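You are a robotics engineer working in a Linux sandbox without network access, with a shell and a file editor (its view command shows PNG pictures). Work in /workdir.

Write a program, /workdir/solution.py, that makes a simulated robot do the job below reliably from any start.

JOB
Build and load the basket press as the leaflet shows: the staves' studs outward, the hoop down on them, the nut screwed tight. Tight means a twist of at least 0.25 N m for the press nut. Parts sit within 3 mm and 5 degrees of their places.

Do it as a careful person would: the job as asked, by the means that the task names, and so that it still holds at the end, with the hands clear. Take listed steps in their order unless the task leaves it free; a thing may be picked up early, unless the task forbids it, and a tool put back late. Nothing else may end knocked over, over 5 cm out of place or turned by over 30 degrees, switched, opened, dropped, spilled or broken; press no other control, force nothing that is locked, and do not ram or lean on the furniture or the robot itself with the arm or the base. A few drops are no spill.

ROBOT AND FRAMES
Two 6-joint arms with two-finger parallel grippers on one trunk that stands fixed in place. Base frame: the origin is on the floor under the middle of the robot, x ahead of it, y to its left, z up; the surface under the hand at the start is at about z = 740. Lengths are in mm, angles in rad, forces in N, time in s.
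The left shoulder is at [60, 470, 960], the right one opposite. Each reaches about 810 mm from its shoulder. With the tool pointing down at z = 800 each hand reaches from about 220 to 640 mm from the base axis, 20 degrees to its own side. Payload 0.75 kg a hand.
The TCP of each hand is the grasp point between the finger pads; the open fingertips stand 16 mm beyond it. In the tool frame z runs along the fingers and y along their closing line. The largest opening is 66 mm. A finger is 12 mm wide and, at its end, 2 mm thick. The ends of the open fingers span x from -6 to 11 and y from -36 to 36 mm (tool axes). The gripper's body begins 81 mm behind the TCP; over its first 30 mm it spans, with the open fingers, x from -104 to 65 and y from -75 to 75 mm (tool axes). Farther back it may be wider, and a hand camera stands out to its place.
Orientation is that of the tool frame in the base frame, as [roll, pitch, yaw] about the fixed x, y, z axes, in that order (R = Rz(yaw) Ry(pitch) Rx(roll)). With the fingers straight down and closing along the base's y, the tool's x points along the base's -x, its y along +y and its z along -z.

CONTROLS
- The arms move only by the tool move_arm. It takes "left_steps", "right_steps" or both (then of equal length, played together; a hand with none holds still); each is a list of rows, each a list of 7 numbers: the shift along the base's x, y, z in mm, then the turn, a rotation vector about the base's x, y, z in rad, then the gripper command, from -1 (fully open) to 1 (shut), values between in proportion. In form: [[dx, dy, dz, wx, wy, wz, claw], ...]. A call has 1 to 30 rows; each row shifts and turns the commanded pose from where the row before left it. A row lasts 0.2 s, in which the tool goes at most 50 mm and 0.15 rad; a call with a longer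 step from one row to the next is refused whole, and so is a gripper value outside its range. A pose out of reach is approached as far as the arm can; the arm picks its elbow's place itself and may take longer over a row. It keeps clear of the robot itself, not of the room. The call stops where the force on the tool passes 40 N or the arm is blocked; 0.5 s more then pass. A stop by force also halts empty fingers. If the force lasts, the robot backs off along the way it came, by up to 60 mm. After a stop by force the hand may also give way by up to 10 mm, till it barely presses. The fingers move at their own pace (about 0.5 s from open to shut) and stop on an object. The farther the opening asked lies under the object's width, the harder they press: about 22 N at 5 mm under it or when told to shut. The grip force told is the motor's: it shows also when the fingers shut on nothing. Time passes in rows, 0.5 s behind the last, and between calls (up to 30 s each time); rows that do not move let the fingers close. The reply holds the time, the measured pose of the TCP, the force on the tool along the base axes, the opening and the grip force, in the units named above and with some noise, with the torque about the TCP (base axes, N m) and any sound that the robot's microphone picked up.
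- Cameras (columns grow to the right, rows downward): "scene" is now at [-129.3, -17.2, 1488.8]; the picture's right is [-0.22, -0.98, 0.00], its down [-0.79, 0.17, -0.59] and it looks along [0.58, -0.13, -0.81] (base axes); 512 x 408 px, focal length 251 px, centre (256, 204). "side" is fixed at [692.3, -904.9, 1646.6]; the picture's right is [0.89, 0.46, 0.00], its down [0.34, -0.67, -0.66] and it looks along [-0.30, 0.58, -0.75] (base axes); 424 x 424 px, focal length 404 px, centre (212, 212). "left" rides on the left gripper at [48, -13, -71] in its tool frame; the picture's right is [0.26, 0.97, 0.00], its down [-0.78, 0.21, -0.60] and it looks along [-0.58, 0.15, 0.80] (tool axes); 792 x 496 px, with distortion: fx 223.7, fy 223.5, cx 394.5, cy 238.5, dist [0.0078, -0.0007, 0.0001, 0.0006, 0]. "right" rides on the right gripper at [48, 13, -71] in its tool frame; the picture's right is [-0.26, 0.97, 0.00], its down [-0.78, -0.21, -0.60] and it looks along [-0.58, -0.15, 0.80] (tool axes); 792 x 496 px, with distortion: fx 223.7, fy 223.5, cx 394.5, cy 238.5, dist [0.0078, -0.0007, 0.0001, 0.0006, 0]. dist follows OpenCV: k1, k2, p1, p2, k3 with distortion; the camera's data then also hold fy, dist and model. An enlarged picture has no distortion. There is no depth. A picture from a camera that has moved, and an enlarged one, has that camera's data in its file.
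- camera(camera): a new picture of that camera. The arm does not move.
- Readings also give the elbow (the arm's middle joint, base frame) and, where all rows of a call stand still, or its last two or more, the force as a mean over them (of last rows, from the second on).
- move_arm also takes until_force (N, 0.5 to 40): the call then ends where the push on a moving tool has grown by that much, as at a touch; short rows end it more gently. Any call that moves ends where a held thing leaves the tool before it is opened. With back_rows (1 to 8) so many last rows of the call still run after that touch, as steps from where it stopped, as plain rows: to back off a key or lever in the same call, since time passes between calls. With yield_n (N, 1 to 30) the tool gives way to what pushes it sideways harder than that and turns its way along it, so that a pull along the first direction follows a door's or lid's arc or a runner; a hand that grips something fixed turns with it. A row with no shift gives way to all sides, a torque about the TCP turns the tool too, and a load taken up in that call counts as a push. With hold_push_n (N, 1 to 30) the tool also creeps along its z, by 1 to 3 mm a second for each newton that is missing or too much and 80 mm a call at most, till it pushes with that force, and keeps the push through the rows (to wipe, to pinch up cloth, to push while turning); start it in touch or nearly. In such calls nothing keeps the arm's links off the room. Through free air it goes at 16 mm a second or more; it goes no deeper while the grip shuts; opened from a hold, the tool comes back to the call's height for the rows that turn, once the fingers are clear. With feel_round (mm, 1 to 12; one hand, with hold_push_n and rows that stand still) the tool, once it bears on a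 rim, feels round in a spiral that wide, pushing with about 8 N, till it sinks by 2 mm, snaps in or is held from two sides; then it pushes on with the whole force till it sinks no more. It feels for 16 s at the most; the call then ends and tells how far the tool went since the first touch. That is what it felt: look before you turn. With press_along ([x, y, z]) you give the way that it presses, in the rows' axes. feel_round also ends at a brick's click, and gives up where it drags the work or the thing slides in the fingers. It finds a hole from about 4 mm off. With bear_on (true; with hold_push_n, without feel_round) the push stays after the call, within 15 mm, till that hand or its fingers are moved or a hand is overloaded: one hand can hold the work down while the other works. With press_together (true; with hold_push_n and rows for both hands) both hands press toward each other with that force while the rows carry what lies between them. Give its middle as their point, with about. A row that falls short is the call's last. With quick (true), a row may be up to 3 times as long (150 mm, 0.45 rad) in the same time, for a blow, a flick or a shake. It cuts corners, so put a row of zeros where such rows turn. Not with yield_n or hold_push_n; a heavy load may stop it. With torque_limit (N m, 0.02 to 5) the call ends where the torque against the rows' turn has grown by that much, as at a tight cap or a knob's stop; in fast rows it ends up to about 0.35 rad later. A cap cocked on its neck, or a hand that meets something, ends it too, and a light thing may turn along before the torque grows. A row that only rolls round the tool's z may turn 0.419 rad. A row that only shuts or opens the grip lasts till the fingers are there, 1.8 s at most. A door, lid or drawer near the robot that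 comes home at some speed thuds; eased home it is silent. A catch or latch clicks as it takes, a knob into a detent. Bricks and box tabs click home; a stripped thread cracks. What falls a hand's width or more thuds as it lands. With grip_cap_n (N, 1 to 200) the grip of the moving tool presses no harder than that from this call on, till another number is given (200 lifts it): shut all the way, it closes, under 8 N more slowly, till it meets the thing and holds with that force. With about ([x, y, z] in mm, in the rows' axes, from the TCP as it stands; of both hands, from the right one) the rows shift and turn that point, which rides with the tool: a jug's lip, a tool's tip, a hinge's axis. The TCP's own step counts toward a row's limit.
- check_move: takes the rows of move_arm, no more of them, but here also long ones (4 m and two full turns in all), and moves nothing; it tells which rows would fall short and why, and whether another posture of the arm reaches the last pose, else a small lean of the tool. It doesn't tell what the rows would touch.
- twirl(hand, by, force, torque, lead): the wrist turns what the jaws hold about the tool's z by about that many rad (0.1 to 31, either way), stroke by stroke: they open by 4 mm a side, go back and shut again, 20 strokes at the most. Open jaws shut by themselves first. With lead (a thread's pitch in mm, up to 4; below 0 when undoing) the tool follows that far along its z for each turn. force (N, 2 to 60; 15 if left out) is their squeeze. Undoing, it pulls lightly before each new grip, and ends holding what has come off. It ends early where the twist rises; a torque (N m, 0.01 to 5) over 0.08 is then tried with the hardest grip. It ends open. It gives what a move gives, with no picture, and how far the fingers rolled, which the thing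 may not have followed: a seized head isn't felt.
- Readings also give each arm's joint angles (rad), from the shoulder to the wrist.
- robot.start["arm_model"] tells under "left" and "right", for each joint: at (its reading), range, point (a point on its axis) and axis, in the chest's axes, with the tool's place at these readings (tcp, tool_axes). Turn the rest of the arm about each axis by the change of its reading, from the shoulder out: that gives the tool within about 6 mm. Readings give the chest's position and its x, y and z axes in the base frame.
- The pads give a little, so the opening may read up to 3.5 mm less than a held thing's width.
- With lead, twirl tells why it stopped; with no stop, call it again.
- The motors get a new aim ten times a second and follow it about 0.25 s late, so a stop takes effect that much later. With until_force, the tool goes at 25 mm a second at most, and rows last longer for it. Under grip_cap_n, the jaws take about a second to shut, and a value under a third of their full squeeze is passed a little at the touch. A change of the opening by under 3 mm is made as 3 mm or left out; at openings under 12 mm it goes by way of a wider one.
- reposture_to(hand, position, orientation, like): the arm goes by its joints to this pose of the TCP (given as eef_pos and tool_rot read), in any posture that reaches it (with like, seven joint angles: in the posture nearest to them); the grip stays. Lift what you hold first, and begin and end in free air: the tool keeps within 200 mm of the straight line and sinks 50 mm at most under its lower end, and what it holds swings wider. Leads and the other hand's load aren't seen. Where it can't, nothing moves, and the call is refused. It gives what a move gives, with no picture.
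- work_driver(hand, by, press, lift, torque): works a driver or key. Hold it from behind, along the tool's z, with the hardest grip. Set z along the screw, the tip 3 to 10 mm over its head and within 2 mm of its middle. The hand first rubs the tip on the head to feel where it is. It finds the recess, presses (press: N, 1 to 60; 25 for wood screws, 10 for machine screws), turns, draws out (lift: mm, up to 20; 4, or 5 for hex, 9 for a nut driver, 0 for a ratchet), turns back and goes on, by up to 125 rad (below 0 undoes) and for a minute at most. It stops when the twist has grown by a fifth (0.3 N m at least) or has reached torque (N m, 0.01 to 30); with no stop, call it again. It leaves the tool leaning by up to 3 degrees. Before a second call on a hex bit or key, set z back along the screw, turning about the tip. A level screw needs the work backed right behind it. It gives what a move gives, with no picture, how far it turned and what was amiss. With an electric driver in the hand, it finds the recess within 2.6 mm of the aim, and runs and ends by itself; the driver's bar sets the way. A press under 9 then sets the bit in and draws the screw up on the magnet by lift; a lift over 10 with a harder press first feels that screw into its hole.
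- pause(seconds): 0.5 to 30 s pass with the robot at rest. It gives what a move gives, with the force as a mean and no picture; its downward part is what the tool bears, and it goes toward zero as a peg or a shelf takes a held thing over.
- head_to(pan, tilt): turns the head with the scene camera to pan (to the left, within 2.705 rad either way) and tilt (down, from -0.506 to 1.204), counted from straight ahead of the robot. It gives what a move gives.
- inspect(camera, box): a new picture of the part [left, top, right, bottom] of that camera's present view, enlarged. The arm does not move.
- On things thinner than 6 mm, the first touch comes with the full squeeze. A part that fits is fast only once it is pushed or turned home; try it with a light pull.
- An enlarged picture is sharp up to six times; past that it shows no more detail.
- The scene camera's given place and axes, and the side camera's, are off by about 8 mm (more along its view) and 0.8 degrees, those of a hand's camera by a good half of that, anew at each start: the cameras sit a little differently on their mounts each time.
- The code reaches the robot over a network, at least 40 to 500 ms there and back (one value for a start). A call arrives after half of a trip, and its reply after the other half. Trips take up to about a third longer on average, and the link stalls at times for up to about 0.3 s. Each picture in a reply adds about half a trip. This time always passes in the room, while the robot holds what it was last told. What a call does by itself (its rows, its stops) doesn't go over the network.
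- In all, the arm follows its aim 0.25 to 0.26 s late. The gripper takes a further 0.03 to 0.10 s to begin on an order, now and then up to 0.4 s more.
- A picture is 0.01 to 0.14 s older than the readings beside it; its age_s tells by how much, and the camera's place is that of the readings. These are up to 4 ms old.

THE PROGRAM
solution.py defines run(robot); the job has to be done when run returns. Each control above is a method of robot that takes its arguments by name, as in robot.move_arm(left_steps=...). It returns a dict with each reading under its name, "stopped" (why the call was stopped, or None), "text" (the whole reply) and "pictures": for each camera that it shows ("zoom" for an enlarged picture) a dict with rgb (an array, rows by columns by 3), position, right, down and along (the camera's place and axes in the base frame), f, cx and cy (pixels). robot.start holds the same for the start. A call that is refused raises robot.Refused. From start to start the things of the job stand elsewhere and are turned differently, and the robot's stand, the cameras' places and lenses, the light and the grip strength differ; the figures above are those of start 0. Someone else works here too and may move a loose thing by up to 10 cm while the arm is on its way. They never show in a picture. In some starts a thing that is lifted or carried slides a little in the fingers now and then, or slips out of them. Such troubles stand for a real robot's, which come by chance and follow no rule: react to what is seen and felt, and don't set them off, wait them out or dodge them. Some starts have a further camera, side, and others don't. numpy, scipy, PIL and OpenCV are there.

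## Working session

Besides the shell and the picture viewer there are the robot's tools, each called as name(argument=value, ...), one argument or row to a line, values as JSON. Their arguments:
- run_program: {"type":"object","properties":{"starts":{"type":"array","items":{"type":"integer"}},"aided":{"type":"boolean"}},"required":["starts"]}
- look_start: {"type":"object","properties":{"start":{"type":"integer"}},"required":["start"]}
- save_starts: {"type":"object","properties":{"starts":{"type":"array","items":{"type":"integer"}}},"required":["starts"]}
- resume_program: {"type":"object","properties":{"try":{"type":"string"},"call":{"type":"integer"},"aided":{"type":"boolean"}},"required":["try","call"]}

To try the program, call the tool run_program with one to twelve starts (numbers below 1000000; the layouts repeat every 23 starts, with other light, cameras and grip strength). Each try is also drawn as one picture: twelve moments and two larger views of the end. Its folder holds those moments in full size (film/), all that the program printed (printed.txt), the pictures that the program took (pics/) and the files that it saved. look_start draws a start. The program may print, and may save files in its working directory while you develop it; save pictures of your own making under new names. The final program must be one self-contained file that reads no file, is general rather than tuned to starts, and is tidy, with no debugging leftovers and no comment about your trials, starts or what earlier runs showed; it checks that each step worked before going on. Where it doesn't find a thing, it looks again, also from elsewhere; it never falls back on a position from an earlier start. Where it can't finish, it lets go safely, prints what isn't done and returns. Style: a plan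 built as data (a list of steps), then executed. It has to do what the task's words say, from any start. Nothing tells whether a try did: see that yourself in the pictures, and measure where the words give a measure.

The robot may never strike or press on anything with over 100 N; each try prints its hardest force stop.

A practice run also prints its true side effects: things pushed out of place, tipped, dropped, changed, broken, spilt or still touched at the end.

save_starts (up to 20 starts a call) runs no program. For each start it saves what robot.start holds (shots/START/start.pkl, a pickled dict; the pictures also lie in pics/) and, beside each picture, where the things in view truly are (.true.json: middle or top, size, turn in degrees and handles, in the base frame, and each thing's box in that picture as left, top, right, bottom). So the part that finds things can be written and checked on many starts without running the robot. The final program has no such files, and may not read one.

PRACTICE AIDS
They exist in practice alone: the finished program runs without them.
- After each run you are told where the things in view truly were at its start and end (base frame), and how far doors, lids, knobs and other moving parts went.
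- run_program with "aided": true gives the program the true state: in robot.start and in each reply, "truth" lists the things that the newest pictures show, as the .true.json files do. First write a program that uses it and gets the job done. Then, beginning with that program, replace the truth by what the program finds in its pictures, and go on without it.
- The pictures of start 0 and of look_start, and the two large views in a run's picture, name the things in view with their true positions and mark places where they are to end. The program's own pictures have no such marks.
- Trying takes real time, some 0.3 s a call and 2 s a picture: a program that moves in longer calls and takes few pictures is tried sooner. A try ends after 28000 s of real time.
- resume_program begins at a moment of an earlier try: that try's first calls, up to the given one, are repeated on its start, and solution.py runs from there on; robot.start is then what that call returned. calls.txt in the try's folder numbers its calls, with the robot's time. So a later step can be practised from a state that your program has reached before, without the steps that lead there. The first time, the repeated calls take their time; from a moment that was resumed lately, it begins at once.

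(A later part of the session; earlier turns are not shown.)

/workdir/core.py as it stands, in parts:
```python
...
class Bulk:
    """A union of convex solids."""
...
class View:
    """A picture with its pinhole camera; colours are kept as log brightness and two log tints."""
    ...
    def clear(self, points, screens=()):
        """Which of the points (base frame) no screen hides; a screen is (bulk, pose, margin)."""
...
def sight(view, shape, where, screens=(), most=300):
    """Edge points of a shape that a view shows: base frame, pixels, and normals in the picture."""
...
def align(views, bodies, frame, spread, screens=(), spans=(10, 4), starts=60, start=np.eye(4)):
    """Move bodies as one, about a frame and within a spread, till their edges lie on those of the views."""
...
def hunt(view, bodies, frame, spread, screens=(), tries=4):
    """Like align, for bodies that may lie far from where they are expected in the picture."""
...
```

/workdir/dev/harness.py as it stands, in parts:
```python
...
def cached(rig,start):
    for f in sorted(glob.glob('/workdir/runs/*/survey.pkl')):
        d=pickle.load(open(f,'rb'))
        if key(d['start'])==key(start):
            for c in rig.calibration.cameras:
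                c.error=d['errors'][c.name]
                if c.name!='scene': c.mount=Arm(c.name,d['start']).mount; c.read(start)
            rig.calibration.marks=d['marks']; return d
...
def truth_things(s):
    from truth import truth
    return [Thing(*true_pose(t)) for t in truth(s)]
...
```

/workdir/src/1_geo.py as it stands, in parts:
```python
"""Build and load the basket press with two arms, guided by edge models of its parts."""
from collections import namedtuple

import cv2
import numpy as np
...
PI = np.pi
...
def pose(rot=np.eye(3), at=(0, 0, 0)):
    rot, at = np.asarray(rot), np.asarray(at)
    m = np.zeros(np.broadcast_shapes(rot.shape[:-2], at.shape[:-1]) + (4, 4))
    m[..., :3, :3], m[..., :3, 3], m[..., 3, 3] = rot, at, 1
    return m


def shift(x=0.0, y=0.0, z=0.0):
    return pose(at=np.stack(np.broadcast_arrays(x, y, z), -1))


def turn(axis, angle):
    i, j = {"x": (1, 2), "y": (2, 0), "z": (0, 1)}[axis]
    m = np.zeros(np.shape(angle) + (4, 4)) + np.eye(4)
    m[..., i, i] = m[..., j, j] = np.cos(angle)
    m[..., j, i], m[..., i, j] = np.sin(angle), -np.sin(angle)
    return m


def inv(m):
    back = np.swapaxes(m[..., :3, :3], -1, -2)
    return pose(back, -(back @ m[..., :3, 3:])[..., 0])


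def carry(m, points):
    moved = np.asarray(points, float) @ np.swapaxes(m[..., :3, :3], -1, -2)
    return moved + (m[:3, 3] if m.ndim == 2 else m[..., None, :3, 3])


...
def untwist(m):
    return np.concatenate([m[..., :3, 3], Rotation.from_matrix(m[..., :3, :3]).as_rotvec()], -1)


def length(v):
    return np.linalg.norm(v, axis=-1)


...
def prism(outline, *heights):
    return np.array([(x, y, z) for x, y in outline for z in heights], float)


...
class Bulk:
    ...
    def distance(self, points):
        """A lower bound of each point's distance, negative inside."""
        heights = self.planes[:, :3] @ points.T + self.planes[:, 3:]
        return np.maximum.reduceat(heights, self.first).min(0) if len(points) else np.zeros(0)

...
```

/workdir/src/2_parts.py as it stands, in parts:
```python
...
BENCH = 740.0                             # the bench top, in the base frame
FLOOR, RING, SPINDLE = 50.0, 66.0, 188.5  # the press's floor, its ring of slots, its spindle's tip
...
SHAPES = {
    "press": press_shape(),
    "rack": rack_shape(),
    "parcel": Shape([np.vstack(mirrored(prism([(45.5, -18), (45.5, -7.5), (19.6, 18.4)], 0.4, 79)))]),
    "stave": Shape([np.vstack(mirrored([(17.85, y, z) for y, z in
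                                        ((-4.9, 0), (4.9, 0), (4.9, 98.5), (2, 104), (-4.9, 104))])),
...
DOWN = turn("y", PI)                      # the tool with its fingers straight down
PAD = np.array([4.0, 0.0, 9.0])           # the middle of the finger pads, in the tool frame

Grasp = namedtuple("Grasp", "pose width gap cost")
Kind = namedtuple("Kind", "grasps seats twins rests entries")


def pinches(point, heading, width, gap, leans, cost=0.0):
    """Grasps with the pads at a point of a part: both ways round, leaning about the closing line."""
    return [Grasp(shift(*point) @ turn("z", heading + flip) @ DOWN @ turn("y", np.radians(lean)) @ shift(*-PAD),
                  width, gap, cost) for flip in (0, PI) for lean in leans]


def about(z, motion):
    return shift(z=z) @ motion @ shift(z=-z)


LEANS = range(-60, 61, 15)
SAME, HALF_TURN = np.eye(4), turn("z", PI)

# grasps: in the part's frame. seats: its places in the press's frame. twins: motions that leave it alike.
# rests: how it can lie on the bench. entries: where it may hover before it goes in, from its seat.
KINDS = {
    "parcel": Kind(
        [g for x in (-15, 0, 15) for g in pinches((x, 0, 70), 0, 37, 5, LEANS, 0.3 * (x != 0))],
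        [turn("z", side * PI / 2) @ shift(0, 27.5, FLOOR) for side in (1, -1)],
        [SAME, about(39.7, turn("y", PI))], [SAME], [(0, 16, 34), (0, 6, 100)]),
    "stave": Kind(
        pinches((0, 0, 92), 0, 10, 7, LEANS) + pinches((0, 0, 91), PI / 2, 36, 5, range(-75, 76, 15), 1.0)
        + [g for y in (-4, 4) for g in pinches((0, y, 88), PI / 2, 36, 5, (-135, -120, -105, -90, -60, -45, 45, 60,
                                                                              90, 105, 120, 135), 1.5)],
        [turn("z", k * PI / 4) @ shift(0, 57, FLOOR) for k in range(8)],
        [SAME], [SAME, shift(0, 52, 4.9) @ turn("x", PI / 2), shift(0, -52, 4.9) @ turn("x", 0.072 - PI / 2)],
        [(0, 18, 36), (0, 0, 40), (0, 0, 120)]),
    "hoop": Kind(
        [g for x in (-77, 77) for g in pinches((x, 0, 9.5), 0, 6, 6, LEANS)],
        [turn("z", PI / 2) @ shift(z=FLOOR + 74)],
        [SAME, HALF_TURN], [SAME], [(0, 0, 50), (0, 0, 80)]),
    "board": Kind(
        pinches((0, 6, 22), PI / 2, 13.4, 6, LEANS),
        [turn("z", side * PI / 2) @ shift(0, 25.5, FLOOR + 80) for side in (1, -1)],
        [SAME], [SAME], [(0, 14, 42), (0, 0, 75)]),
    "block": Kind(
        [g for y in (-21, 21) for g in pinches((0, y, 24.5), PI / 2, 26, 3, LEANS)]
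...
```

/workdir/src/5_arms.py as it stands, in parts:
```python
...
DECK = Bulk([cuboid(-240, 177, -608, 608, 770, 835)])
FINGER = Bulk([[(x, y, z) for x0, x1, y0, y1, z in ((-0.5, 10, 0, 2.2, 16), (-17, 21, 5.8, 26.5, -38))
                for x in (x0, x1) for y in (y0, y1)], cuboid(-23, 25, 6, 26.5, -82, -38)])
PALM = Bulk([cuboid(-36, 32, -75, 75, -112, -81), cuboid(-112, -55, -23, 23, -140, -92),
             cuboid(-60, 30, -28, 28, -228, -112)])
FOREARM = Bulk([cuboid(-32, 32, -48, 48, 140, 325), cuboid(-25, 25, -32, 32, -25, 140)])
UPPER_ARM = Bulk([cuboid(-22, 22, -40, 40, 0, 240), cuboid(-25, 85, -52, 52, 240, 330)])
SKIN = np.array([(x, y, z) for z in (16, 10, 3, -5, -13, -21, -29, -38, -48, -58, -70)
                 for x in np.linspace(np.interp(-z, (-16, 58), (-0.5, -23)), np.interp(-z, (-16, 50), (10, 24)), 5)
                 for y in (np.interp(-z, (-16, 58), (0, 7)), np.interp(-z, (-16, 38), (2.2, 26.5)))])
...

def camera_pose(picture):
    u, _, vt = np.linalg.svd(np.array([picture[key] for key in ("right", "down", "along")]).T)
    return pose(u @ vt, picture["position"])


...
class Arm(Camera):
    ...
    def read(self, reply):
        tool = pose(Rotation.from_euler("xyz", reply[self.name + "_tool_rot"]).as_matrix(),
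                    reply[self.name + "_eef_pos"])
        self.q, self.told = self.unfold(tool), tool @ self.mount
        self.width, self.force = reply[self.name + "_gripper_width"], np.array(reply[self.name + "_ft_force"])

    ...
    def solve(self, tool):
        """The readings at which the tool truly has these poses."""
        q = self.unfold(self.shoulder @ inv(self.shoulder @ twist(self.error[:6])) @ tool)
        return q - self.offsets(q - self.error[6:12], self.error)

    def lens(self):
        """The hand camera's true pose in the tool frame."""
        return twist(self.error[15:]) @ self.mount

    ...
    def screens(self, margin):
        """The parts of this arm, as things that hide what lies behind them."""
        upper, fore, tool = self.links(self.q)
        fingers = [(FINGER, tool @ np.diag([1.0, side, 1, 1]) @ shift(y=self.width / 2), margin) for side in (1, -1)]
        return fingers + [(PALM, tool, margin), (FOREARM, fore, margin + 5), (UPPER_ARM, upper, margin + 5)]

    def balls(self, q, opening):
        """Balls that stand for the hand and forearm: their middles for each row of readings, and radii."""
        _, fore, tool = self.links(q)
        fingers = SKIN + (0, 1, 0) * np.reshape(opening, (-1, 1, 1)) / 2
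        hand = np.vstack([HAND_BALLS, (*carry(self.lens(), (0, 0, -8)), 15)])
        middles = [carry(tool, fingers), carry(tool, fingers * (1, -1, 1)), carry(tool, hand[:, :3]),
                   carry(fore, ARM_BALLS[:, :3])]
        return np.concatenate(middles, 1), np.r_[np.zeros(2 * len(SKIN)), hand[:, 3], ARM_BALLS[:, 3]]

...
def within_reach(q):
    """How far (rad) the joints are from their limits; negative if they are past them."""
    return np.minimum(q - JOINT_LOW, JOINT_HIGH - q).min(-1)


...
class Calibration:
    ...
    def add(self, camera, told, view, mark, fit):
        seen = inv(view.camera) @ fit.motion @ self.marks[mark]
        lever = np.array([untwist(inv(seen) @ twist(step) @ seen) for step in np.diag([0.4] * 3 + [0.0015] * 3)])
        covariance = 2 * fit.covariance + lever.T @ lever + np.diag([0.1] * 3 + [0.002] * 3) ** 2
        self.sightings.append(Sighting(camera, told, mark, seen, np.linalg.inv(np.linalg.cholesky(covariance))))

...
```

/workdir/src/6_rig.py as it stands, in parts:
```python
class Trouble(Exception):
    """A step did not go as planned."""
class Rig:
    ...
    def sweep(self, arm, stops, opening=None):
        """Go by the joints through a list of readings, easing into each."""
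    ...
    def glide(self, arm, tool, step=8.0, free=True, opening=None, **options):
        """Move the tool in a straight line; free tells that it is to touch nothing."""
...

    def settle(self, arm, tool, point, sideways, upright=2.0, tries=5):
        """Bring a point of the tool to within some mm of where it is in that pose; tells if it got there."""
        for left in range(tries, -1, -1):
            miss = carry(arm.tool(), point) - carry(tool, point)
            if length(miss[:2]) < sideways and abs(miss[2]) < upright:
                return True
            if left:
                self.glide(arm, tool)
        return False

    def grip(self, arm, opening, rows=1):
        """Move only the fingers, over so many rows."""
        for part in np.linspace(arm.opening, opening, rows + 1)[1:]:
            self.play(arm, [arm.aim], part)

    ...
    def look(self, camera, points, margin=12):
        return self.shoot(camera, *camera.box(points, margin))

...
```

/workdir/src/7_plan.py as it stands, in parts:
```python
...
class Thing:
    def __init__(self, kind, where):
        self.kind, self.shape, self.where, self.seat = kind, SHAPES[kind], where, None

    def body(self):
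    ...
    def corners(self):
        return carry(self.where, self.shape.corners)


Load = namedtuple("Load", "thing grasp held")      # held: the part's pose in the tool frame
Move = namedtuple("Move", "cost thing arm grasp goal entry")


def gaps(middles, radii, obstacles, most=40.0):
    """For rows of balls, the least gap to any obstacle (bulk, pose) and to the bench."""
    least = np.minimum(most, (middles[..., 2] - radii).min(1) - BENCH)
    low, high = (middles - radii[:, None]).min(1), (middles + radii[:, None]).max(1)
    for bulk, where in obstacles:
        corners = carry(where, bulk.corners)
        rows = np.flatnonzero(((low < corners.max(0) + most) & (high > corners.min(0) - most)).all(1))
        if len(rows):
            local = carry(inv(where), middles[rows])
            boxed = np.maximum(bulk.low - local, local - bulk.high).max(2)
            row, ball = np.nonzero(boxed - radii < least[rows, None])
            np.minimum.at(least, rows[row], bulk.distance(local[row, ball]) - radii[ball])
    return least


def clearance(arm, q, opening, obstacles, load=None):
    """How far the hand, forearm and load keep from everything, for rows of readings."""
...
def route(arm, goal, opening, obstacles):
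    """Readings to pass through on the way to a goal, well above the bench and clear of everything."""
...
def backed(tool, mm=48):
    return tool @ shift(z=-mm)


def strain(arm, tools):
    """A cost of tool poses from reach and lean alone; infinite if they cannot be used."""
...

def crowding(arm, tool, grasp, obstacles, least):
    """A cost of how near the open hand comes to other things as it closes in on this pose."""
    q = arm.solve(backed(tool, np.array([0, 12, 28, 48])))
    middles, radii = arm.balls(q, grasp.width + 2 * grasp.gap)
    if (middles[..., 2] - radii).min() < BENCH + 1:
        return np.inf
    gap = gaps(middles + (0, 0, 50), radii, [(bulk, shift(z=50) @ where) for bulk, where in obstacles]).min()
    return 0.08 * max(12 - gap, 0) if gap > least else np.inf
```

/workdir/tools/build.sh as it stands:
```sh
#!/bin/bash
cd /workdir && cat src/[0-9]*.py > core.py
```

View /tmp/a.png

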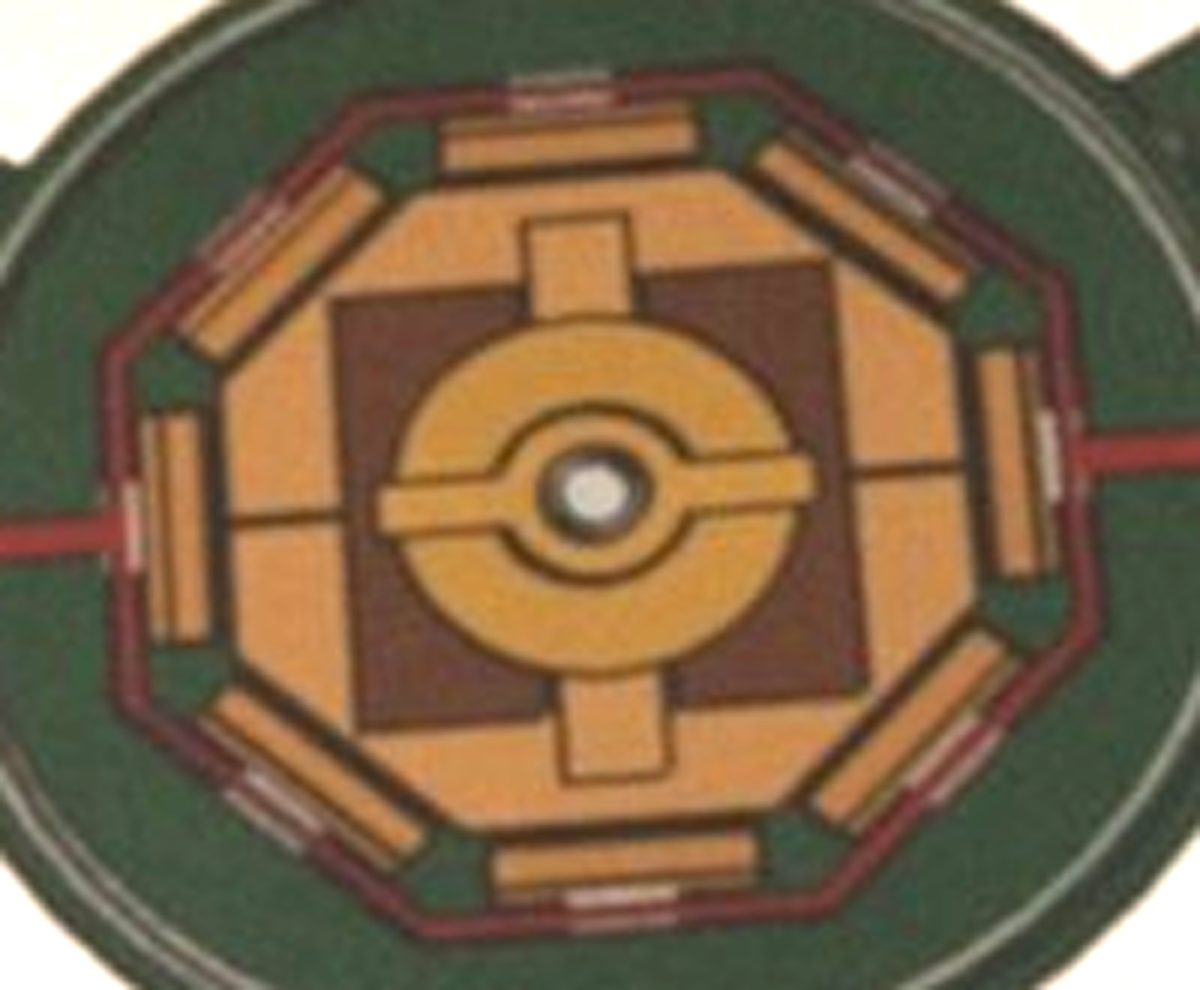

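```bash
cd /workdir && python3 - <<'EOF'
import re
s=open('src/2_parts.py').read()
i=s.index('Grasp = namedtuple')
s=s[:i]+'''Grasp = namedtuple("Grasp", "pose width gap cost")
Kind = namedtuple("Kind", "grasps rests seats twins entries gate slack")


def pinches(point, heading, width, gap, leans, cost=0.0):
    """Grasps with the pads at a point of a part: both ways round, leaning about the closing line."""
    return [Grasp(shift(*point) @ turn("z", heading + flip) @ DOWN @ turn("y", np.radians(lean)) @ shift(*-PAD),
                  width, gap, cost) for flip in (0, PI) for lean in leans]


LEANS = range(-60, 61, 15)
SAME, HALF_TURN = np.eye(4), turn("z", PI)

# grasps: in the part's frame. rests: how it can lie on the bench. seats: its places in the press's frame.
# twins: turns that make no difference there. entries: where it may hover before it goes in, from its seat.
# gate: the height over its seat at which it gets narrow. slack: how well it has to be centred there.
KINDS = {
    "parcel": Kind(
        grasps=[g for x in (-15, 0, 15) for g in pinches((x, 0, 71), 0, 36.4, 5, LEANS, 0.3 * (x != 0))],
        rests=[SAME], seats=[turn("z", side * PI / 2) @ shift(0, 27.5, FLOOR) for side in (1, -1)],
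        twins=[SAME], entries=[(0, 16, 34), (0, 6, 100)], gate=16, slack=1.2),
    "stave": Kind(
        grasps=pinches((0, 0, 92), 0, 10, 7, LEANS) + pinches((0, 0, 93), PI / 2, 36, 4, range(-75, 76, 15), 1.0)
        + [g for y in (-2, 2) for g in pinches((0, y, 88), PI / 2, 36, 5, (-135, -120, -105, -90, -60, -45, -30,
                                                                           30, 45, 60, 90, 105, 120, 135), 1.5)],
        rests=[SAME, shift(0, 52, 4.9) @ turn("x", PI / 2), shift(0, -52, 4.9) @ turn("x", 0.072 - PI / 2)],
        seats=[turn("z", k * PI / 4) @ shift(0, 57, FLOOR) for k in range(8)],
        twins=[SAME], entries=[(0, 18, 36), (0, 0, 40), (0, 0, 120)], gate=16, slack=0.7),
    "hoop": Kind(
        grasps=[g for x in (-77, 77) for g in pinches((x, 0, 9.5), 0, 6, 6, LEANS)],
        rests=[SAME], seats=[turn("z", PI / 2) @ shift(z=FLOOR + 73.8)],
        twins=[SAME, HALF_TURN], entries=[(0, 0, 52), (0, 0, 80)], gate=28, slack=1.2),
    "board": Kind(
        grasps=pinches((0, 5, 21), PI / 2, 13.4, 6, LEANS),
        rests=[SAME], seats=[turn("z", side * PI / 2) @ shift(0, 25.5, FLOOR + 80) for side in (1, -1)],
        twins=[SAME], entries=[(0, 14, 42), (0, 0, 75)], gate=24, slack=0.8),
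    "block": Kind(
        grasps=[g for y in (-21, 21) for g in pinches((0, y, 24), PI / 2, 26, 4, LEANS, 0.2)]
        + pinches((0, 0, 16), PI / 2, 26, 6, LEANS),
        rests=[SAME], seats=[shift(0, side * 21.3, FLOOR + 92) @ turn("z", PI / 2) for side in (1, -1)],
        twins=[SAME, HALF_TURN], entries=[(12, 0, 32), (-12, 0, 32), (0, 0, 62)], gate=14.5, slack=0.9),
    "nut": Kind(
        grasps=pinches((0, 0, 16), 0, 26, 6, LEANS),
        rests=[SAME], seats=[shift(z=SPINDLE - 2)],
        twins=[turn("z", k * PI / 6) for k in range(12)], entries=[(0, 0, 22)], gate=2, slack=0.7),
}


'''
open('src/2_parts.py','w').write(s)

s=open('src/7_plan.py').read()
i=s.index('def crowding')
s=s[:i]+'''def crowding(arm, tool, opening, obstacles, least):
    """A cost of how near the open hand comes to other things as it closes in on this pose."""
    middles, radii = arm.balls(arm.solve(backed(tool, np.array([0, 12, 28, 48]))), opening)
    if (middles[..., 2] - radii).min() < BENCH + 1:
        return np.inf
    gap = gaps(middles, radii, obstacles, 12.0, floor=0).min()
    return 0.08 * (12 - gap) if gap > least else np.inf


@lru_cache(maxsize=None)
def awkwardness(arm, kind):
    """A cost for each grasp of a kind of part: its own, and how little of the part the hand camera sees."""
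    costs = []
    for grasp in KINDS[kind].grasps:
        view = View(np.zeros((*arm.size[::-1] // 4, 3)), arm.f / 4, arm.centre / 4, grasp.pose @ arm.lens(),
                    fingers(grasp.pose, grasp.width, 1))
        points = sight(view, SHAPES[kind], SAME, most=9999)[0]
        extent = np.sqrt(np.var(points, 0).sum() * len(points)) if len(points) else 0
        costs.append((grasp.cost, extent))
    own, seen = np.array(costs).T
    return own + 2 * np.maximum(0.8 - seen / seen.max(), 0)


def best_move(arm, thing, goals, costs, obstacles, bound=np.inf):
    """The cheapest way under a bound for an arm to take a thing to one of the goals, or None."""
    grasps = KINDS[thing.kind].grasps
    poses = np.array([grasp.pose for grasp in grasps])
    taking = strain(arm, thing.where @ poses) + awkwardness(arm, thing.kind)
    taking[[k for k in range(len(grasps)) if (arm.name, k) in thing.failed]] += 1.5
    for k in np.flatnonzero(taking + costs.min() < bound):
        taking[k] += crowding(arm, thing.where @ poses[k], grasps[k].width + 2 * grasps[k].gap, obstacles, 2)
    usable = np.flatnonzero(taking + costs.min() < bound)
    if not len(usable):
        return None
    totals = strain(arm, goals[:, None] @ poses[usable]) + taking[usable] + costs[:, None]
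    best = None
    for flat in np.argsort(totals, axis=None)[:150]:
        goal, k = np.unravel_index(flat, totals.shape)
        if not totals[goal, k] < bound:
            break
        grasp = grasps[usable[k]]
        cost = totals[goal, k] + crowding(arm, goals[goal] @ grasp.pose, grasp.width + 2 * LET_GO, obstacles, 0)
        if cost < bound:
            bound, best = cost, Move(cost, thing, arm, usable[k], goals[goal])
    return best


def resting_places(arm, kind, seats, obstacles, bench):
    """Free places on the bench to stand a part on, with the cost of taking it from there to its seat."""
    shape, grasps = SHAPES[kind], KINDS[kind].grasps
    poses = np.array([grasp.pose for grasp in grasps])
    putting = strain(arm, seats[:, None] @ poses)
    for seat, k in np.argwhere(np.isfinite(putting)):
        putting[seat, k] += crowding(arm, seats[seat] @ poses[k], grasps[k].width + 2 * LET_GO, obstacles, 0)
    putting = putting.min(0) + awkwardness(arm, kind)
    good = np.argsort(putting)[:6]
    spots = np.mgrid[200:700:25, -600:400:25].reshape(2, -1).T
    radius = length(shape.corners[:, :2]).max()
    spots = spots[bench.distance(prism(spots, BENCH)) < 10 - radius]
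    room = gaps(prism(spots, BENCH + 5, BENCH + 50, BENCH + 100, BENCH + 150).reshape(-1, 4, 3), np.full(4, radius),
                obstacles, 50.0, floor=0)
    spots, room = spots[room > 12], room[room > 12]
    places = (shift(*spots.T, BENCH)[:, None] @ turn("z", np.arange(12) * PI / 6)).reshape(-1, 4, 4)
    costs = (strain(arm, places[:, None] @ poses[good]) + putting[good]).min(1) + np.repeat(0.02 * (50 - room), 12)
    return places[np.isfinite(costs)], costs[np.isfinite(costs)]


'''
s=s.replace('''self.kind, self.shape, self.where, self.seat = kind, SHAPES[kind], where, None
''','''self.kind, self.shape, self.where = kind, SHAPES[kind], where
        self.seat, self.failed = None, set()
''')
s=s.replace('''"cost thing arm grasp goal entry")''','''"cost thing arm grasp goal")
LET_GO = 3.0                                       # how far each finger opens to let go''')
s=s.replace('''def gaps(middles, radii, obstacles, most=40.0):''','''def gaps(middles, radii, obstacles, most=40.0, floor=BENCH):''').replace('''(middles[..., 2] - radii).min(1) - BENCH)''','''(middles[..., 2] - radii).min(1) - floor)''')
open('src/7_plan.py','w').write(s)

s=open('src/5_arms.py').read()
s=s.replace('''        fingers = [(FINGER, tool @ np.diag([1.0, side, 1, 1]) @ shift(y=self.width / 2), margin) for side in (1, -1)]
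        return fingers + [(PALM, tool, margin), (FOREARM, fore, margin + 5), (UPPER_ARM, upper, margin + 5)]''','''        return fingers(tool, self.width, margin) + [(PALM, tool, margin), (FOREARM, fore, margin + 5),
                                                    (UPPER_ARM, upper, margin + 5)]''')
s=s.replace('''def camera_pose(picture):''','''def fingers(tool, opening, margin):
    return [(FINGER, tool @ np.diag([1.0, side, 1, 1]) @ shift(y=opening / 2), margin) for side in (1, -1)]


def camera_pose(picture):''')
s=s.replace('''        fingers = SKIN + (0, 1, 0) * np.reshape(opening, (-1, 1, 1)) / 2''','''        skin = SKIN + (0, opening / 2, 0)''').replace('''[carry(tool, fingers), carry(tool, fingers * (1, -1, 1)),''','''[carry(tool, skin), carry(tool, skin * (1, -1, 1)),''')
open('src/5_arms.py','w').write(s)
s=open('src/1_geo.py').read()
s=s.replace('from collections import namedtuple\n','from collections import namedtuple\nfrom functools import lru_cache\n')
open('src/1_geo.py','w').write(s)
EOF
cat > src/8_job.py <<'EOF'
# ---------------------------------------------------------------- the job

RELAY = 1.3                               # the cost of setting a part down on its way


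def apart(shape, a, b):
    """How far the farthest corner of a shape moves from one pose to another."""
    return length(carry(a, shape.corners) - carry(b, shape.corners)).max()


class Job(Rig):
    def __init__(self, robot):
        super().__init__(robot)
        self.things, self.scenery, self.bench = [], [], None

    @property
    def press(self):
        return self.calibration.marks["press"]

    def fixtures(self):
        return [(SHAPES[name], where) for name, where in self.calibration.marks.items()]

    def obstacles(self, *without):
        bodies = [thing.body() for thing in self.things if thing not in without] + self.fixtures() + self.scenery
        return [(shape.bulk, where) for shape, where in bodies] + [(DECK, SAME)]

    def assembly(self, *without):
        """The press with the parts that are in it."""
        return [(SHAPES["press"], self.press)] + [thing.body() for thing in self.things
                                                  if thing.seat is not None and thing not in without]

    def travel(self, arm, tool, opening=None):
        """Take an arm to a pose through free air, with the other one out of its way."""
        for mover in sorted(self.arms, key=lambda a: a is arm):
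            goal = mover.solve(tool if mover is arm else mover.home)
            if np.abs(goal - mover.q).max() > (0.01 if mover is arm else 0.1):
                load = [mover.load.thing] if mover.load else []
                width = opening if mover is arm and opening else mover.width
                stops = route(mover, goal, width, self.obstacles(*load))
                self.sweep(mover, stops, opening if mover is arm else None)

    # ------------------------------------------------------------ choosing

    def open_seats(self, kind):
        """The numbers of the empty seats, the one farthest from the right shoulder first."""
        taken = [thing.seat for thing in self.things if thing.kind == kind]
        reach = length((self.press @ KINDS[kind].seats - self.right.shoulder)[:, :2, 3])
        return [k for k in np.argsort(-reach) if k not in taken]

    def choose(self, kind, seat):
        """The best next move toward filling a seat, and whether it ends there."""
        goals = self.press @ KINDS[kind].seats[seat] @ KINDS[kind].twins
        loose = [thing for thing in self.things if thing.kind == kind and thing.seat is None]
        best, direct = Move(np.inf, None, None, None, None), True
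        for thing in loose:
            best = best_move(self.right, thing, goals, np.zeros(len(goals)), self.obstacles(thing), best.cost) or best
        for thing in loose:
            if best.cost > RELAY * (1 + 2 * thing.relays):
                places, costs = resting_places(self.right, kind, goals, self.obstacles(thing), self.bench)
                for arm in self.arms if len(places) else ():
                    move = best_move(arm, thing, places, costs + RELAY * (1 + 2 * thing.relays),
                                     self.obstacles(thing), best.cost)
                    if move:
                        best, direct = move, False
        if not best.thing:
            raise Trouble(f"no {kind} can be reached")
        return best, direct

    # ------------------------------------------------------------ looking

    def locate(self, arm, thing):
        """Find a loose thing anew with the hand camera; tells how well its model fits."""
        view = self.look(arm, thing.corners(), 18)
        frame = shift(*carry(thing.where, thing.shape.middle))
        screens = [(*other.body(), 1) for other in self.things if other is not thing]
        fit = hunt(view, [thing.body()], frame, (5, 5, 1.5, 0.01, 0.01, 0.06), screens)
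        if fit.share > 0.4:
            thing.where = fit.motion @ thing.where
        return fit.share

    def in_hand(self, arm, view, screens=()):
        """Measure how the load sits in the fingers."""
        thing, grasp, held = arm.load
        if arm.width < grasp.width - 4:
            raise Trouble(f"the {thing.kind} has left the fingers")
        tool = arm.tool()
        body, frame = [(thing.shape, tool @ held)], tool @ shift(*PAD)
        fit = align([view], body, frame, (2.5, 1, 2.5, 0.02, 0.05, 0.03), screens, (16, 8, 4))
        thing.where = fit.motion @ tool @ held
        arm.load = Load(thing, grasp, inv(tool) @ thing.where)
        return fit

    def gauge(self, arm, seat):
        """Look at the load and the press together; gives the seat as it lies for this arm here."""
        thing = arm.load.thing
        thing.where = arm.tool() @ arm.load.held
        view = self.look(arm, thing.corners(), 22)
        self.in_hand(arm, view, [(*body, 0.5) for body in self.assembly()])
        fit = align([view], self.assembly(), seat, (1.5, 1.5, 1.5, 0.004, 0.004, 0.004), [(*thing.body(), 1.5)])
        return fit.motion @ seat if fit.share > 0.3 else seat

    # ------------------------------------------------------------ handling

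    def pick(self, move):
        """Take a thing up; tells False if it stands elsewhere than planned for."""
        arm, thing, planned = move.arm, move.thing, move.thing.where
        grasp = KINDS[thing.kind].grasps[move.grasp]
        self.travel(arm, backed(planned @ grasp.pose), grasp.width + 2 * grasp.gap + 16)
        if self.locate(arm, thing) < 0.4:
            raise Trouble(f"a {thing.kind} is not where it was")
        if apart(thing.shape, planned, thing.where) > 8:
            return False
        tool = thing.where @ grasp.pose
        self.glide(arm, backed(tool, 26), opening=grasp.width + 2 * grasp.gap)
        self.settle(arm, backed(tool, 26), PAD, 1.5)
        self.settle(arm, tool, PAD, 1.2, 1.2, step=4)
        self.grip(arm, 0)
        thing.failed.add((arm.name, move.grasp))
        arm.load = Load(thing, grasp, inv(grasp.pose))
        self.glide(arm, shift(z=25) @ tool)
        self.in_hand(arm, self.look(arm, carry(arm.tool() @ arm.load.held, thing.shape.corners)))
        return True

    def offset(self, arm, goal):
        """How the load stands from a goal, as a twist in the goal's frame."""
        return untwist(inv(goal) @ arm.tool() @ arm.load.held)

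    def holding(self, arm, goal, *offset):
        """The tool's pose that holds the load at an offset from a goal."""
        return goal @ shift(*offset) @ inv(arm.load.held)

    def release(self, arm):
        thing, grasp, held = arm.load
        thing.where, arm.load = arm.tool() @ held, None
        self.grip(arm, grasp.width + 2 * LET_GO)
        self.glide(arm, backed(arm.tool(), 22), step=4)
        self.glide(arm, backed(arm.tool(), 26), opening=grasp.width + 2 * grasp.gap + 16)

    def set_down(self, arm, goal):
        """Stand the load on the bench."""
        thing = arm.load.thing
        self.travel(arm, self.holding(arm, goal, 0, 0, 25))
        self.in_hand(arm, self.look(arm, carry(arm.tool() @ arm.load.held, thing.shape.corners)))
        self.glide(arm, self.holding(arm, goal, 0, 0, 7), step=5)
        goal = shift(*(arm.tool() @ arm.load.held - goal)[:2, 3]) @ goal
        self.glide(arm, self.holding(arm, goal, 0, 0, -3), step=2, free=False)
        self.release(arm)
        thing.where, thing.relays = goal, thing.relays + 1
        if self.locate(arm, thing) < 0.4:
            raise Trouble(f"the {thing.kind} does not stand where it was set down")

    def approach(self, arm, seat):
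        """Bring the load to the first free entry of its seat."""
        thing = arm.load.thing
        for entry in KINDS[thing.kind].entries:
            q = arm.solve(self.holding(arm, seat, *entry))
            if within_reach(q) > -0.03 and clearance(arm, q[None], arm.width, self.obstacles(thing), arm.load) > 4:
                return self.travel(arm, arm.tool(q))
        raise Trouble(f"the {thing.kind} cannot be brought to its place")

    def insert(self, arm, seat):
        """Lower the load into its seat; where it meets a rim, lift it and aim anew."""
        kind = KINDS[arm.load.thing.kind]
        goal = self.gauge(arm, seat)
        for _ in range(12):
            self.settle(arm, self.holding(arm, goal, 0, 0, kind.gate + 5), arm.load.held[:3, 3], kind.slack, step=5)
            for height in (kind.gate - 6, -3):
                self.glide(arm, self.holding(arm, goal, 0, 0, height), step=3, free=False)
                goal = self.gauge(arm, seat)
                miss = self.offset(arm, goal)
                if miss[2] > max(height + 3.5, 2) or length(miss[3:5]) > 0.06:
                    break
            else:
                if length(miss[:2]) < 2:
                    return
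            self.glide(arm, shift(z=kind.gate + 8 - miss[2]) @ arm.tool(), step=5, free=False)
            goal = self.gauge(arm, seat)
        raise Trouble(f"the {arm.load.thing.kind} does not go into its place")

    def fill(self, kind, seat):
        """Make one move toward filling a seat."""
        move, direct = self.choose(kind, seat)
        if self.pick(move):
            if direct:
                self.approach(move.arm, move.goal)
                self.insert(move.arm, move.goal)
                self.release(move.arm)
                move.thing.where, move.thing.seat = move.goal, seat
            else:
                self.set_down(move.arm, move.goal)
            move.thing.failed.clear()


EOF
python3 - <<'EOF'
s=open('/workdir/src/7_plan.py').read()
s=s.replace("self.seat, self.failed = None, set()","self.seat, self.relays, self.failed = None, 0, set()")
open('/workdir/src/7_plan.py','w').write(s)
s=open('/workdir/src/6_rig.py').read()
s=s.replace("def settle(self, arm, tool, point, sideways, upright=2.0, tries=5):","def settle(self, arm, tool, point, sideways, upright=2.0, step=8.0):").replace("for left in range(tries, -1, -1):","for left in range(5, -1, -1):").replace("                self.glide(arm, tool)\n","                self.glide(arm, tool, step)\n")
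open('/workdir/src/6_rig.py','w').write(s)
EOF
tools/build.sh; cat tools/reach0.py
```

```text
import sys,pickle,numpy as np,cv2
sys.path.insert(0,'/workdir/tools')
from truth import truth
for s in range(23):
    d=pickle.load(open(f'/workdir/shots/{s}/start.pkl','rb'))
    out=[]
    for cam in ('scene',):
        p=d['pictures'][cam]; im=p['rgb'].astype(float)
        g=(im[...,1]>1.15*im[...,0])&(im[...,1]>1.08*im[...,2])&(im[...,1]>15)
        v,u=np.nonzero(g)
        ray=p['along']+np.outer((u+.5-p['cx'])/p['f'],p['right'])+np.outer((v+.5-p['cy'])/p['f'],p['down'])
        P=p['position']+ray*((790-p['position'][2])/ray[:,2])[:,None]
        P=P[(P[:,0]>200)&(P[:,0]<680)&(abs(P[:,1])<600)]
        c=np.median(P,0)
        for _ in range(5): c=P[np.linalg.norm(P-c,axis=1)<100].mean(0)
    L=np.array([60,470]);R=np.array([60,-470])
    T=truth(s)
    def dd(t): 
        a,b=np.linalg.norm(t['centre'][:2]-L),np.linalg.norm(t['centre'][:2]-R)
        return f"{t['name'].split()[1][:2]}{'L' if a<b else 'R'}{min(a,b):.0f}"
    print(s,c.round()[:2],'dL %.0f dR %.0f'%(np.linalg.norm(c[:2]-L),np.linalg.norm(c[:2]-R)),' '.join(dd(t) for t in T))
```

```bash
cd /workdir && cat > tools/feas.py <<'EOF'
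import sys,time
sys.path.insert(0,'/workdir/dev')
from harness import *
class Fake:
    def __init__(s,d): s.start=d
def rough_press(d):
    p=d['pictures']['scene']; im=p['rgb'].astype(float)
    g=(im[...,1]>1.15*im[...,0])&(im[...,1]>1.08*im[...,2])&(im[...,1]>15)
    v,u=np.nonzero(g)
    ray=p['along']+np.outer((u+.5-p['cx'])/p['f'],p['right'])+np.outer((v+.5-p['cy'])/p['f'],p['down'])
    P=p['position']+ray*((790-p['position'][2])/ray[:,2])[:,None]
    P=P[(P[:,0]>200)&(P[:,0]<680)&(abs(P[:,1])<600)]
    c=np.median(P,0)
    for _ in range(5): c=P[np.linalg.norm(P-c,axis=1)<100].mean(0)
    return c
def desc(m):
    g=KINDS[m.thing.kind].grasps[m.grasp]; T=m.goal@g.pose; S=m.thing.where@g.pose
    return f"{m.thing.kind[:2]}{m.arm.name[0].upper()}{g.width:.0f}/{np.degrees(np.arccos(-S[2,2]*.99999)):.0f}/{np.degrees(np.arccos(-T[2,2]*.99999)):.0f}:{m.cost:.1f}"
if __name__=='__main__':
  for s in map(int,sys.argv[1:]):
    d=pickle.load(open(f'/workdir/shots/{s}/start.pkl','rb')); job=Job(Fake(d)); t0=time.time()
    if not cached(job,d):
        c=rough_press(d); P=shift(c[0],c[1],BENCH)
        job.calibration.marks={'press':P,'rack':P@shift(50,280)@turn('z',PI/2)}
    job.things=truth_things(s); bench(job)
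    out=[]
    for kind in('parcel','stave','hoop','board','block','nut'):
        for seat in job.open_seats(kind):
            for i in range(4):
                try: m,direct=job.choose(kind,seat)
                except Trouble as e:
                    out.append('!!'+kind); t=[t for t in job.things if t.kind==kind and t.seat is None][0]; t.seat=seat; t.where=job.press@KINDS[kind].seats[seat]; break
                out.append(desc(m)+('' if direct else '>'))
                m.thing.where=m.goal
                if direct: m.thing.seat=seat; break
                m.thing.relays+=1
    print(s,job.press[:2,3].round(),round(length(job.press[:2,3]-(60,-470))),f'{time.time()-t0:.0f}s',' '.join(out),flush=True)
EOF
cat >> dev/harness.py <<'EOF'
def bench(job):
    pts=np.vstack([t.corners() for t in job.things]+[carry(W,s.corners) for s,W in job.fixtures()])
    job.bench=Bulk([prism(pts[:,:2],BENCH-100,BENCH+100)])
EOF
export OMP_NUM_THREADS=1 OPENBLAS_NUM_THREADS=1; (python3 tools/feas.py 0 1 2 3 4 5 6 7 8 9 10 11 > /tmp/f1 2>&1 & python3 tools/feas.py 12 13 14 15 16 17 18 19 20 21 22 > /tmp/f2 2>&1; wait); cat /tmp/f1 /tmp/f2
```

```text
0 [ 384. -198.] 423 2s paR36/30/30:1.5 paR36/45/45:3.9 stR10/0/0:0.5 stR10/0/0:0.5 stR10/0/0:0.5 stR10/0/0:0.5 stL10/0/0:1.9> stR10/15/15:0.6 stL10/0/0:1.8> stR10/15/15:0.5 stR10/45/45:1.5 stL10/30/30:2.3> stR10/15/15:0.6 hoR6/0/0:1.3 boR13/0/0:0.1 boR13/0/0:0.9 blR26/0/0:1.1 blR26/0/0:1.1 nuR26/0/0:0.4
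1 [ 368. -200.] 410 3s paR36/15/15:2.6 paL36/0/0:3.8> paL36/0/0:6.4> paL36/0/0:9.0> paL36/0/0:11.6> stR10/0/0:0.5 stR10/0/0:0.5 stR10/15/15:0.7 stR10/30/30:1.1 stL10/0/0:1.4> stR10/15/15:0.1 stR10/45/45:1.8 stL10/0/0:1.4> stR10/15/15:0.1 stL10/30/30:2.2> stR10/0/0:0.2 hoR6/0/0:1.3 boR13/0/0:0.1 boR13/0/0:0.1 blR26/0/0:1.0 blR26/0/0:1.0 nuR26/0/0:0.5
2 [ 413. -262.] 410 2s paR36/30/30:1.8 paR36/45/45:2.4 stR10/0/0:0.5 stR10/0/0:0.5 stR10/0/0:0.5 stR10/0/0:0.5 stR10/15/15:0.7 stR10/30/30:1.5 stL10/0/0:1.8> stR10/0/0:0.5 stL10/60/60:4.0> stR10/0/0:0.5 hoR6/0/0:1.3 boR13/0/0:0.1 boR13/0/0:0.1 blR26/0/0:1.0 blR26/0/0:1.0 nuR26/0/0:0.6
3 [ 462. -240.] 463 2s paR36/30/30:1.5 paL36/0/0:2.9> paR36/30/30:1.5 stR10/0/0:0.5 stR10/15/15:0.6 stR10/15/15:0.6 stR10/15/15:1.0 stR10/30/30:1.6 stL10/0/0:1.8> stR10/0/0:0.5 stL10/60/60:4.1> stR10/0/0:0.5 stL10/60/60:4.2> stR10/0/0:0.5 hoR6/0/0:1.3 boR13/0/0:0.1 boR13/0/0:0.3 blR26/0/0:1.0 blR26/0/0:1.0 nuR26/15/15:0.3
4 [ 381. -129.] 468 3s paR36/45/45:2.6 !!parcel stR10/0/0:0.5 stR10/0/0:0.5 stR10/0/0:0.5 stR10/15/15:0.7 stL10/0/0:1.8> stR10/0/0:0.5 stL10/0/0:1.8> stR10/0/0:0.5 stL10/30/30:2.1> stR10/0/0:0.5 stL10/45/45:2.9> stR10/0/0:0.5 hoR6/0/0:1.3 boR13/0/0:0.1 boR13/15/15:0.7 blR26/0/0:1.0 blR26/15/15:1.1 nuL26/0/0:1.6> nuR26/0/0:0.4
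5 [432. -51.] 560 4s paR36/30/30:1.5 !!parcel stL10/0/0:2.8> stR36/15/15:1.5 stL10/0/0:1.8> stR10/15/15:0.5 stR10/45/45:1.4 stL10/0/0:2.0> stR10/15/15:0.7 stL10/15/15:1.9> stR10/0/0:0.5 stL10/15/15:1.9> stR10/0/0:0.5 stL10/45/45:2.9> stR10/0/0:0.5 stL10/45/45:3.0> stR10/0/0:0.5 hoR6/15/15:1.3 boR13/15/15:0.7 boR13/0/0:0.1 blR26/15/15:1.1 blR26/0/0:1.1 nuR26/30/30:1.3
6 [ 436. -154.] 491 3s paR36/15/15:2.0 !!parcel stR10/15/15:0.8 stL10/0/0:1.8> stR10/0/0:0.5 stR10/15/15:1.0 stL10/0/0:1.8> stR10/0/0:0.5 stL10/15/15:1.9> stR10/0/0:0.5 stL36/30/30:3.1> stR10/0/0:0.5 !!stave !!stave hoR6/0/0:1.3 boR13/0/0:0.1 boR13/0/0:0.6 blR26/0/0:1.0 blR26/0/0:1.1 nuR26/0/0:0.2
7 [ 439. -103.] 527 4s paL36/15/15:2.8> paR36/30/30:1.5 paL36/0/0:2.8> paR36/30/30:1.5 stR36/15/15:1.7 stR10/15/15:1.2 stL10/0/0:1.8> stR10/15/15:0.5 stL10/0/0:2.0> stR10/15/15:0.7 stL10/0/0:2.0> stR10/15/15:0.7 stR10/15/15:1.6 stL10/0/0:1.9> stR10/15/15:0.6 stL10/15/15:2.2> stR10/15/15:0.6 hoR6/0/0:1.3 boR13/0/0:0.1 boR13/0/0:0.1 blR26/0/0:1.0 blR26/0/0:1.0 nuR26/0/0:0.2
8 [427. -50.] 558 4s paL36/0/0:2.8> paR36/30/30:1.5 paL36/0/0:2.8> paR36/30/30:1.5 stR36/15/15:1.5 stR10/45/45:1.7 stL10/0/0:1.9> stR10/15/15:0.6 stL10/15/15:2.0> stR10/15/15:0.7 stL10/15/15:1.9> stR10/0/0:0.5 stL10/30/30:2.1> stR10/0/0:0.5 stL10/30/30:3.0> stR10/0/0:0.5 !!stave hoR6/30/30:1.3 boR13/15/15:0.6 boR13/0/0:0.3 blR26/15/15:1.1 blR26/0/0:1.0 nuL26/0/0:1.8> nuR26/15/15:0.5
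9 [ 456. -144.] 512 4s paR36/15/15:1.9 !!parcel stR10/15/15:0.6 stR10/15/15:1.9> stR10/0/0:0.5 stL10/0/0:1.8> stR10/15/15:0.5 stL10/0/0:2.1> stR10/15/15:0.8 stL10/0/0:2.1> stR10/15/15:0.8 stR10/15/15:1.8 stL10/30/30:2.3> stR10/15/15:0.7 stR36/30/30:3.1> stR10/0/0:0.5 hoR6/0/0:1.3 boR13/0/0:0.1 boR13/15/15:1.0 blR26/0/0:1.0 blR26/0/0:1.0 nuR26/0/0:0.2
10 [ 437. -153.] 492 3s paR36/30/30:1.5 paL36/0/0:2.8> paR36/30/30:1.5 stR10/0/0:0.5 stR10/0/0:0.5 stL10/0/0:1.8> stR10/0/0:0.5 stL10/0/0:1.8> stR10/0/0:0.5 stL10/0/0:1.8> stR10/0/0:0.5 stL10/15/15:1.9> stR10/0/0:0.5 stL10/45/45:2.7> stR10/0/0:0.5 stR36/45/45:4.3> stR10/0/0:0.5 hoR6/15/15:1.3 boR13/0/0:0.1 boR13/0/0:0.3 blR26/0/0:1.0 blR26/0/0:1.0 nuR26/0/0:0.2
11 [ 434. -155.] 489 3s paR36/30/30:1.5 paL36/15/15:2.8> paR36/30/30:1.5 stR10/0/0:0.5 stL10/0/0:1.8> stR10/0/0:0.5 stR10/15/15:1.1 stL10/0/0:1.8> stR10/0/0:0.5 stL10/0/0:1.8> stR10/0/0:0.5 stL10/30/30:2.2> stR10/0/0:0.5 stL36/45/45:3.5> stR10/0/0:0.5 stR36/30/30:3.6> stR10/0/0:0.5 hoR6/0/0:1.3 boR13/0/0:0.1 boR13/0/0:0.1 blR26/0/0:1.0 blR26/0/0:1.0 nuR26/15/15:0.5
12 [484. -42.] 602 3s paR36/30/30:1.5 paL36/0/0:3.2> paR36/30/30:1.5 stL10/0/0:2.9> stR36/30/30:1.6 stR10/30/30:1.1 stL10/0/0:2.5> stR10/30/30:1.2 stL10/0/0:2.0> stR10/15/15:0.7 stL10/0/0:2.0> stR10/15/15:0.7 stL10/15/15:2.0> stR10/0/0:0.5 stL10/30/30:2.1> stR10/0/0:0.5 !!stave !!hoop boR13/30/30:1.0 boR13/15/15:0.4 blR26/15/15:1.1 blR26/15/15:1.1 nuR26/15/15:0.5
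13 [ 421. -210.] 445 2s paR36/30/30:1.6 paL36/0/0:3.4> paR36/15/15:2.5 stR10/0/0:0.5 stR10/0/0:0.5 stR10/0/0:0.5 stR10/15/15:0.6 stR10/15/15:0.7 stL10/0/0:1.8> stR10/0/0:0.5 stL10/0/0:1.8> stR10/0/0:0.5 stL10/0/0:1.8> stR10/0/0:0.5 hoR6/0/0:1.3 boR13/0/0:0.1 boR13/0/0:0.1 blR26/0/0:1.0 blR26/0/0:1.0 !!nut
14 [ 438. -150.] 495 3s paR36/30/30:1.5 !!parcel stR10/0/0:0.5 stR10/0/0:0.5 stR10/0/0:0.5 stL10/0/0:1.8> stR10/0/0:0.5 stR10/30/30:1.6 stL10/0/0:1.8> stR10/0/0:0.5 stL10/15/15:1.9> stR10/0/0:0.5 stL10/15/15:1.9> stR10/0/0:0.5 hoR6/0/0:1.3 boR13/0/0:0.1 boR13/0/0:0.1 blR26/0/0:1.0 blR26/0/0:1.0 nuR26/0/0:0.2
15 [ 463. -208.] 481 3s paR36/30/30:1.7 paR36/30/30:2.8 stR10/0/0:0.5 stR10/0/0:0.5 stR10/0/0:0.5 stR10/15/15:0.8 stR10/15/15:1.5 stL10/0/0:1.8> stR10/0/0:0.5 stL10/0/0:1.8> stR10/0/0:0.5 stR36/60/60:5.2> stR10/0/0:0.5 hoR6/30/30:1.3 boR13/0/0:0.1 boR13/0/0:0.3 blR26/0/0:1.0 blR26/0/0:1.2 nuL26/0/0:1.5> nuR26/0/0:0.2
16 [ 479. -150.] 527 3s paL36/0/0:3.0> paR36/15/15:2.0 paL36/0/0:3.0> paR36/30/30:1.5 stR36/15/15:1.5 stR10/15/15:0.7 stR10/15/15:0.7 stL10/0/0:1.8> stR10/0/0:0.5 stL10/0/0:1.8> stR10/0/0:0.5 stL10/15/15:1.9> stR10/0/0:0.5 stL10/45/45:2.6> stR10/0/0:0.5 stL10/45/45:3.0> stR10/0/0:0.5 hoR6/0/0:1.4 boR13/0/0:0.1 boR13/0/0:0.4 blR26/0/0:1.0 blR26/0/0:1.0 nuR26/15/15:0.6
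17 [ 439. -242.] 443 2s paR36/30/30:1.5 paR36/15/15:2.0 stR10/0/0:0.5 stR10/0/0:0.5 stR10/0/0:0.5 stR10/0/0:0.8 stR10/15/15:1.0 stR10/30/30:1.2 stL10/30/30:2.4> stR10/0/0:0.5 stL36/15/15:2.9> stR10/0/0:0.5 hoR6/0/0:1.3 boR13/0/0:0.1 boR13/0/0:0.2 blR26/0/0:1.0 blR26/0/0:1.0 !!nut
18 [ 442. -176.] 482 3s paR36/30/30:1.5 !!parcel stR10/0/0:0.5 stR10/15/15:0.7 stR10/15/15:1.0 stL10/15/15:1.9> stR10/0/0:0.5 stR10/45/45:2.5> stR10/0/0:0.5 stL36/30/30:3.2> stR10/0/0:0.5 stR36/30/30:3.5> stR10/0/0:0.5 stL36/45/45:3.5> stR10/0/0:0.5 hoR6/0/0:1.3 boR13/0/0:0.1 boR13/0/0:0.1 blR26/0/0:1.0 blR26/0/0:1.1 nuR26/0/0:0.4
19 [ 436. -198.] 464 2s paR36/30/30:1.5 !!parcel stR10/0/0:0.5 stR10/0/0:0.5 stR10/0/0:0.5 stR10/15/15:0.7 stL10/0/0:1.8> stR10/0/0:0.5 stL10/0/0:1.8> stR10/0/0:0.5 stL10/0/0:1.8> stR10/0/0:0.5 stL10/30/30:2.1> stR10/0/0:0.5 hoR6/0/0:1.3 boR13/0/0:0.3 boR13/0/0:0.3 blR26/0/0:1.0 blR26/0/0:1.0 nuR26/0/0:0.5
20 [ 427. -242.] 432 2s paR36/30/30:1.5 paR36/15/15:2.6 stR10/0/0:0.5 stR10/0/0:0.5 stR10/0/0:0.5 stR10/0/0:0.5 stR10/15/15:0.6 stR10/30/30:1.3 stR10/30/30:1.5 stL10/15/15:1.9> stR10/0/0:0.5 hoR6/0/0:1.3 boR13/0/0:0.1 boR13/15/15:0.4 blR26/0/0:1.0 blR26/15/15:1.1 nuR26/0/0:0.2
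21 [ 425. -152.] 484 3s paL36/0/0:3.2> paR36/30/30:1.7 paL36/0/0:3.2> paR36/30/30:1.7 stR10/0/0:0.5 stR10/0/0:0.5 stR10/15/15:0.5 stL10/0/0:1.8> stR10/0/0:0.5 stL10/0/0:1.8> stR10/0/0:0.5 stR10/30/30:1.7 stL10/45/45:2.7> stR10/0/0:0.5 stL36/15/15:2.9> stR10/0/0:0.5 hoR6/0/0:1.1 boR13/0/0:0.1 boR13/0/0:0.2 blR26/0/0:1.1 blR26/15/15:1.1 nuR26/15/15:0.5
22 [ 426. -162.] 479 4s paR36/30/30:1.8 paR36/30/30:2.1 stR10/0/0:0.5 stR10/15/15:0.6 stR10/30/30:1.4 stL10/0/0:1.8> stR10/0/0:0.5 stL10/0/0:1.8> stR10/0/0:0.5 stL10/0/0:1.8> stR10/0/0:0.5 stL10/15/15:1.9> stR10/0/0:0.5 stL36/30/30:3.3> stR10/0/0:0.5 hoR6/0/0:1.3 boR13/0/0:0.1 boR13/0/0:0.2 blR26/0/0:1.0 blR26/15/15:1.1 !!nut
```

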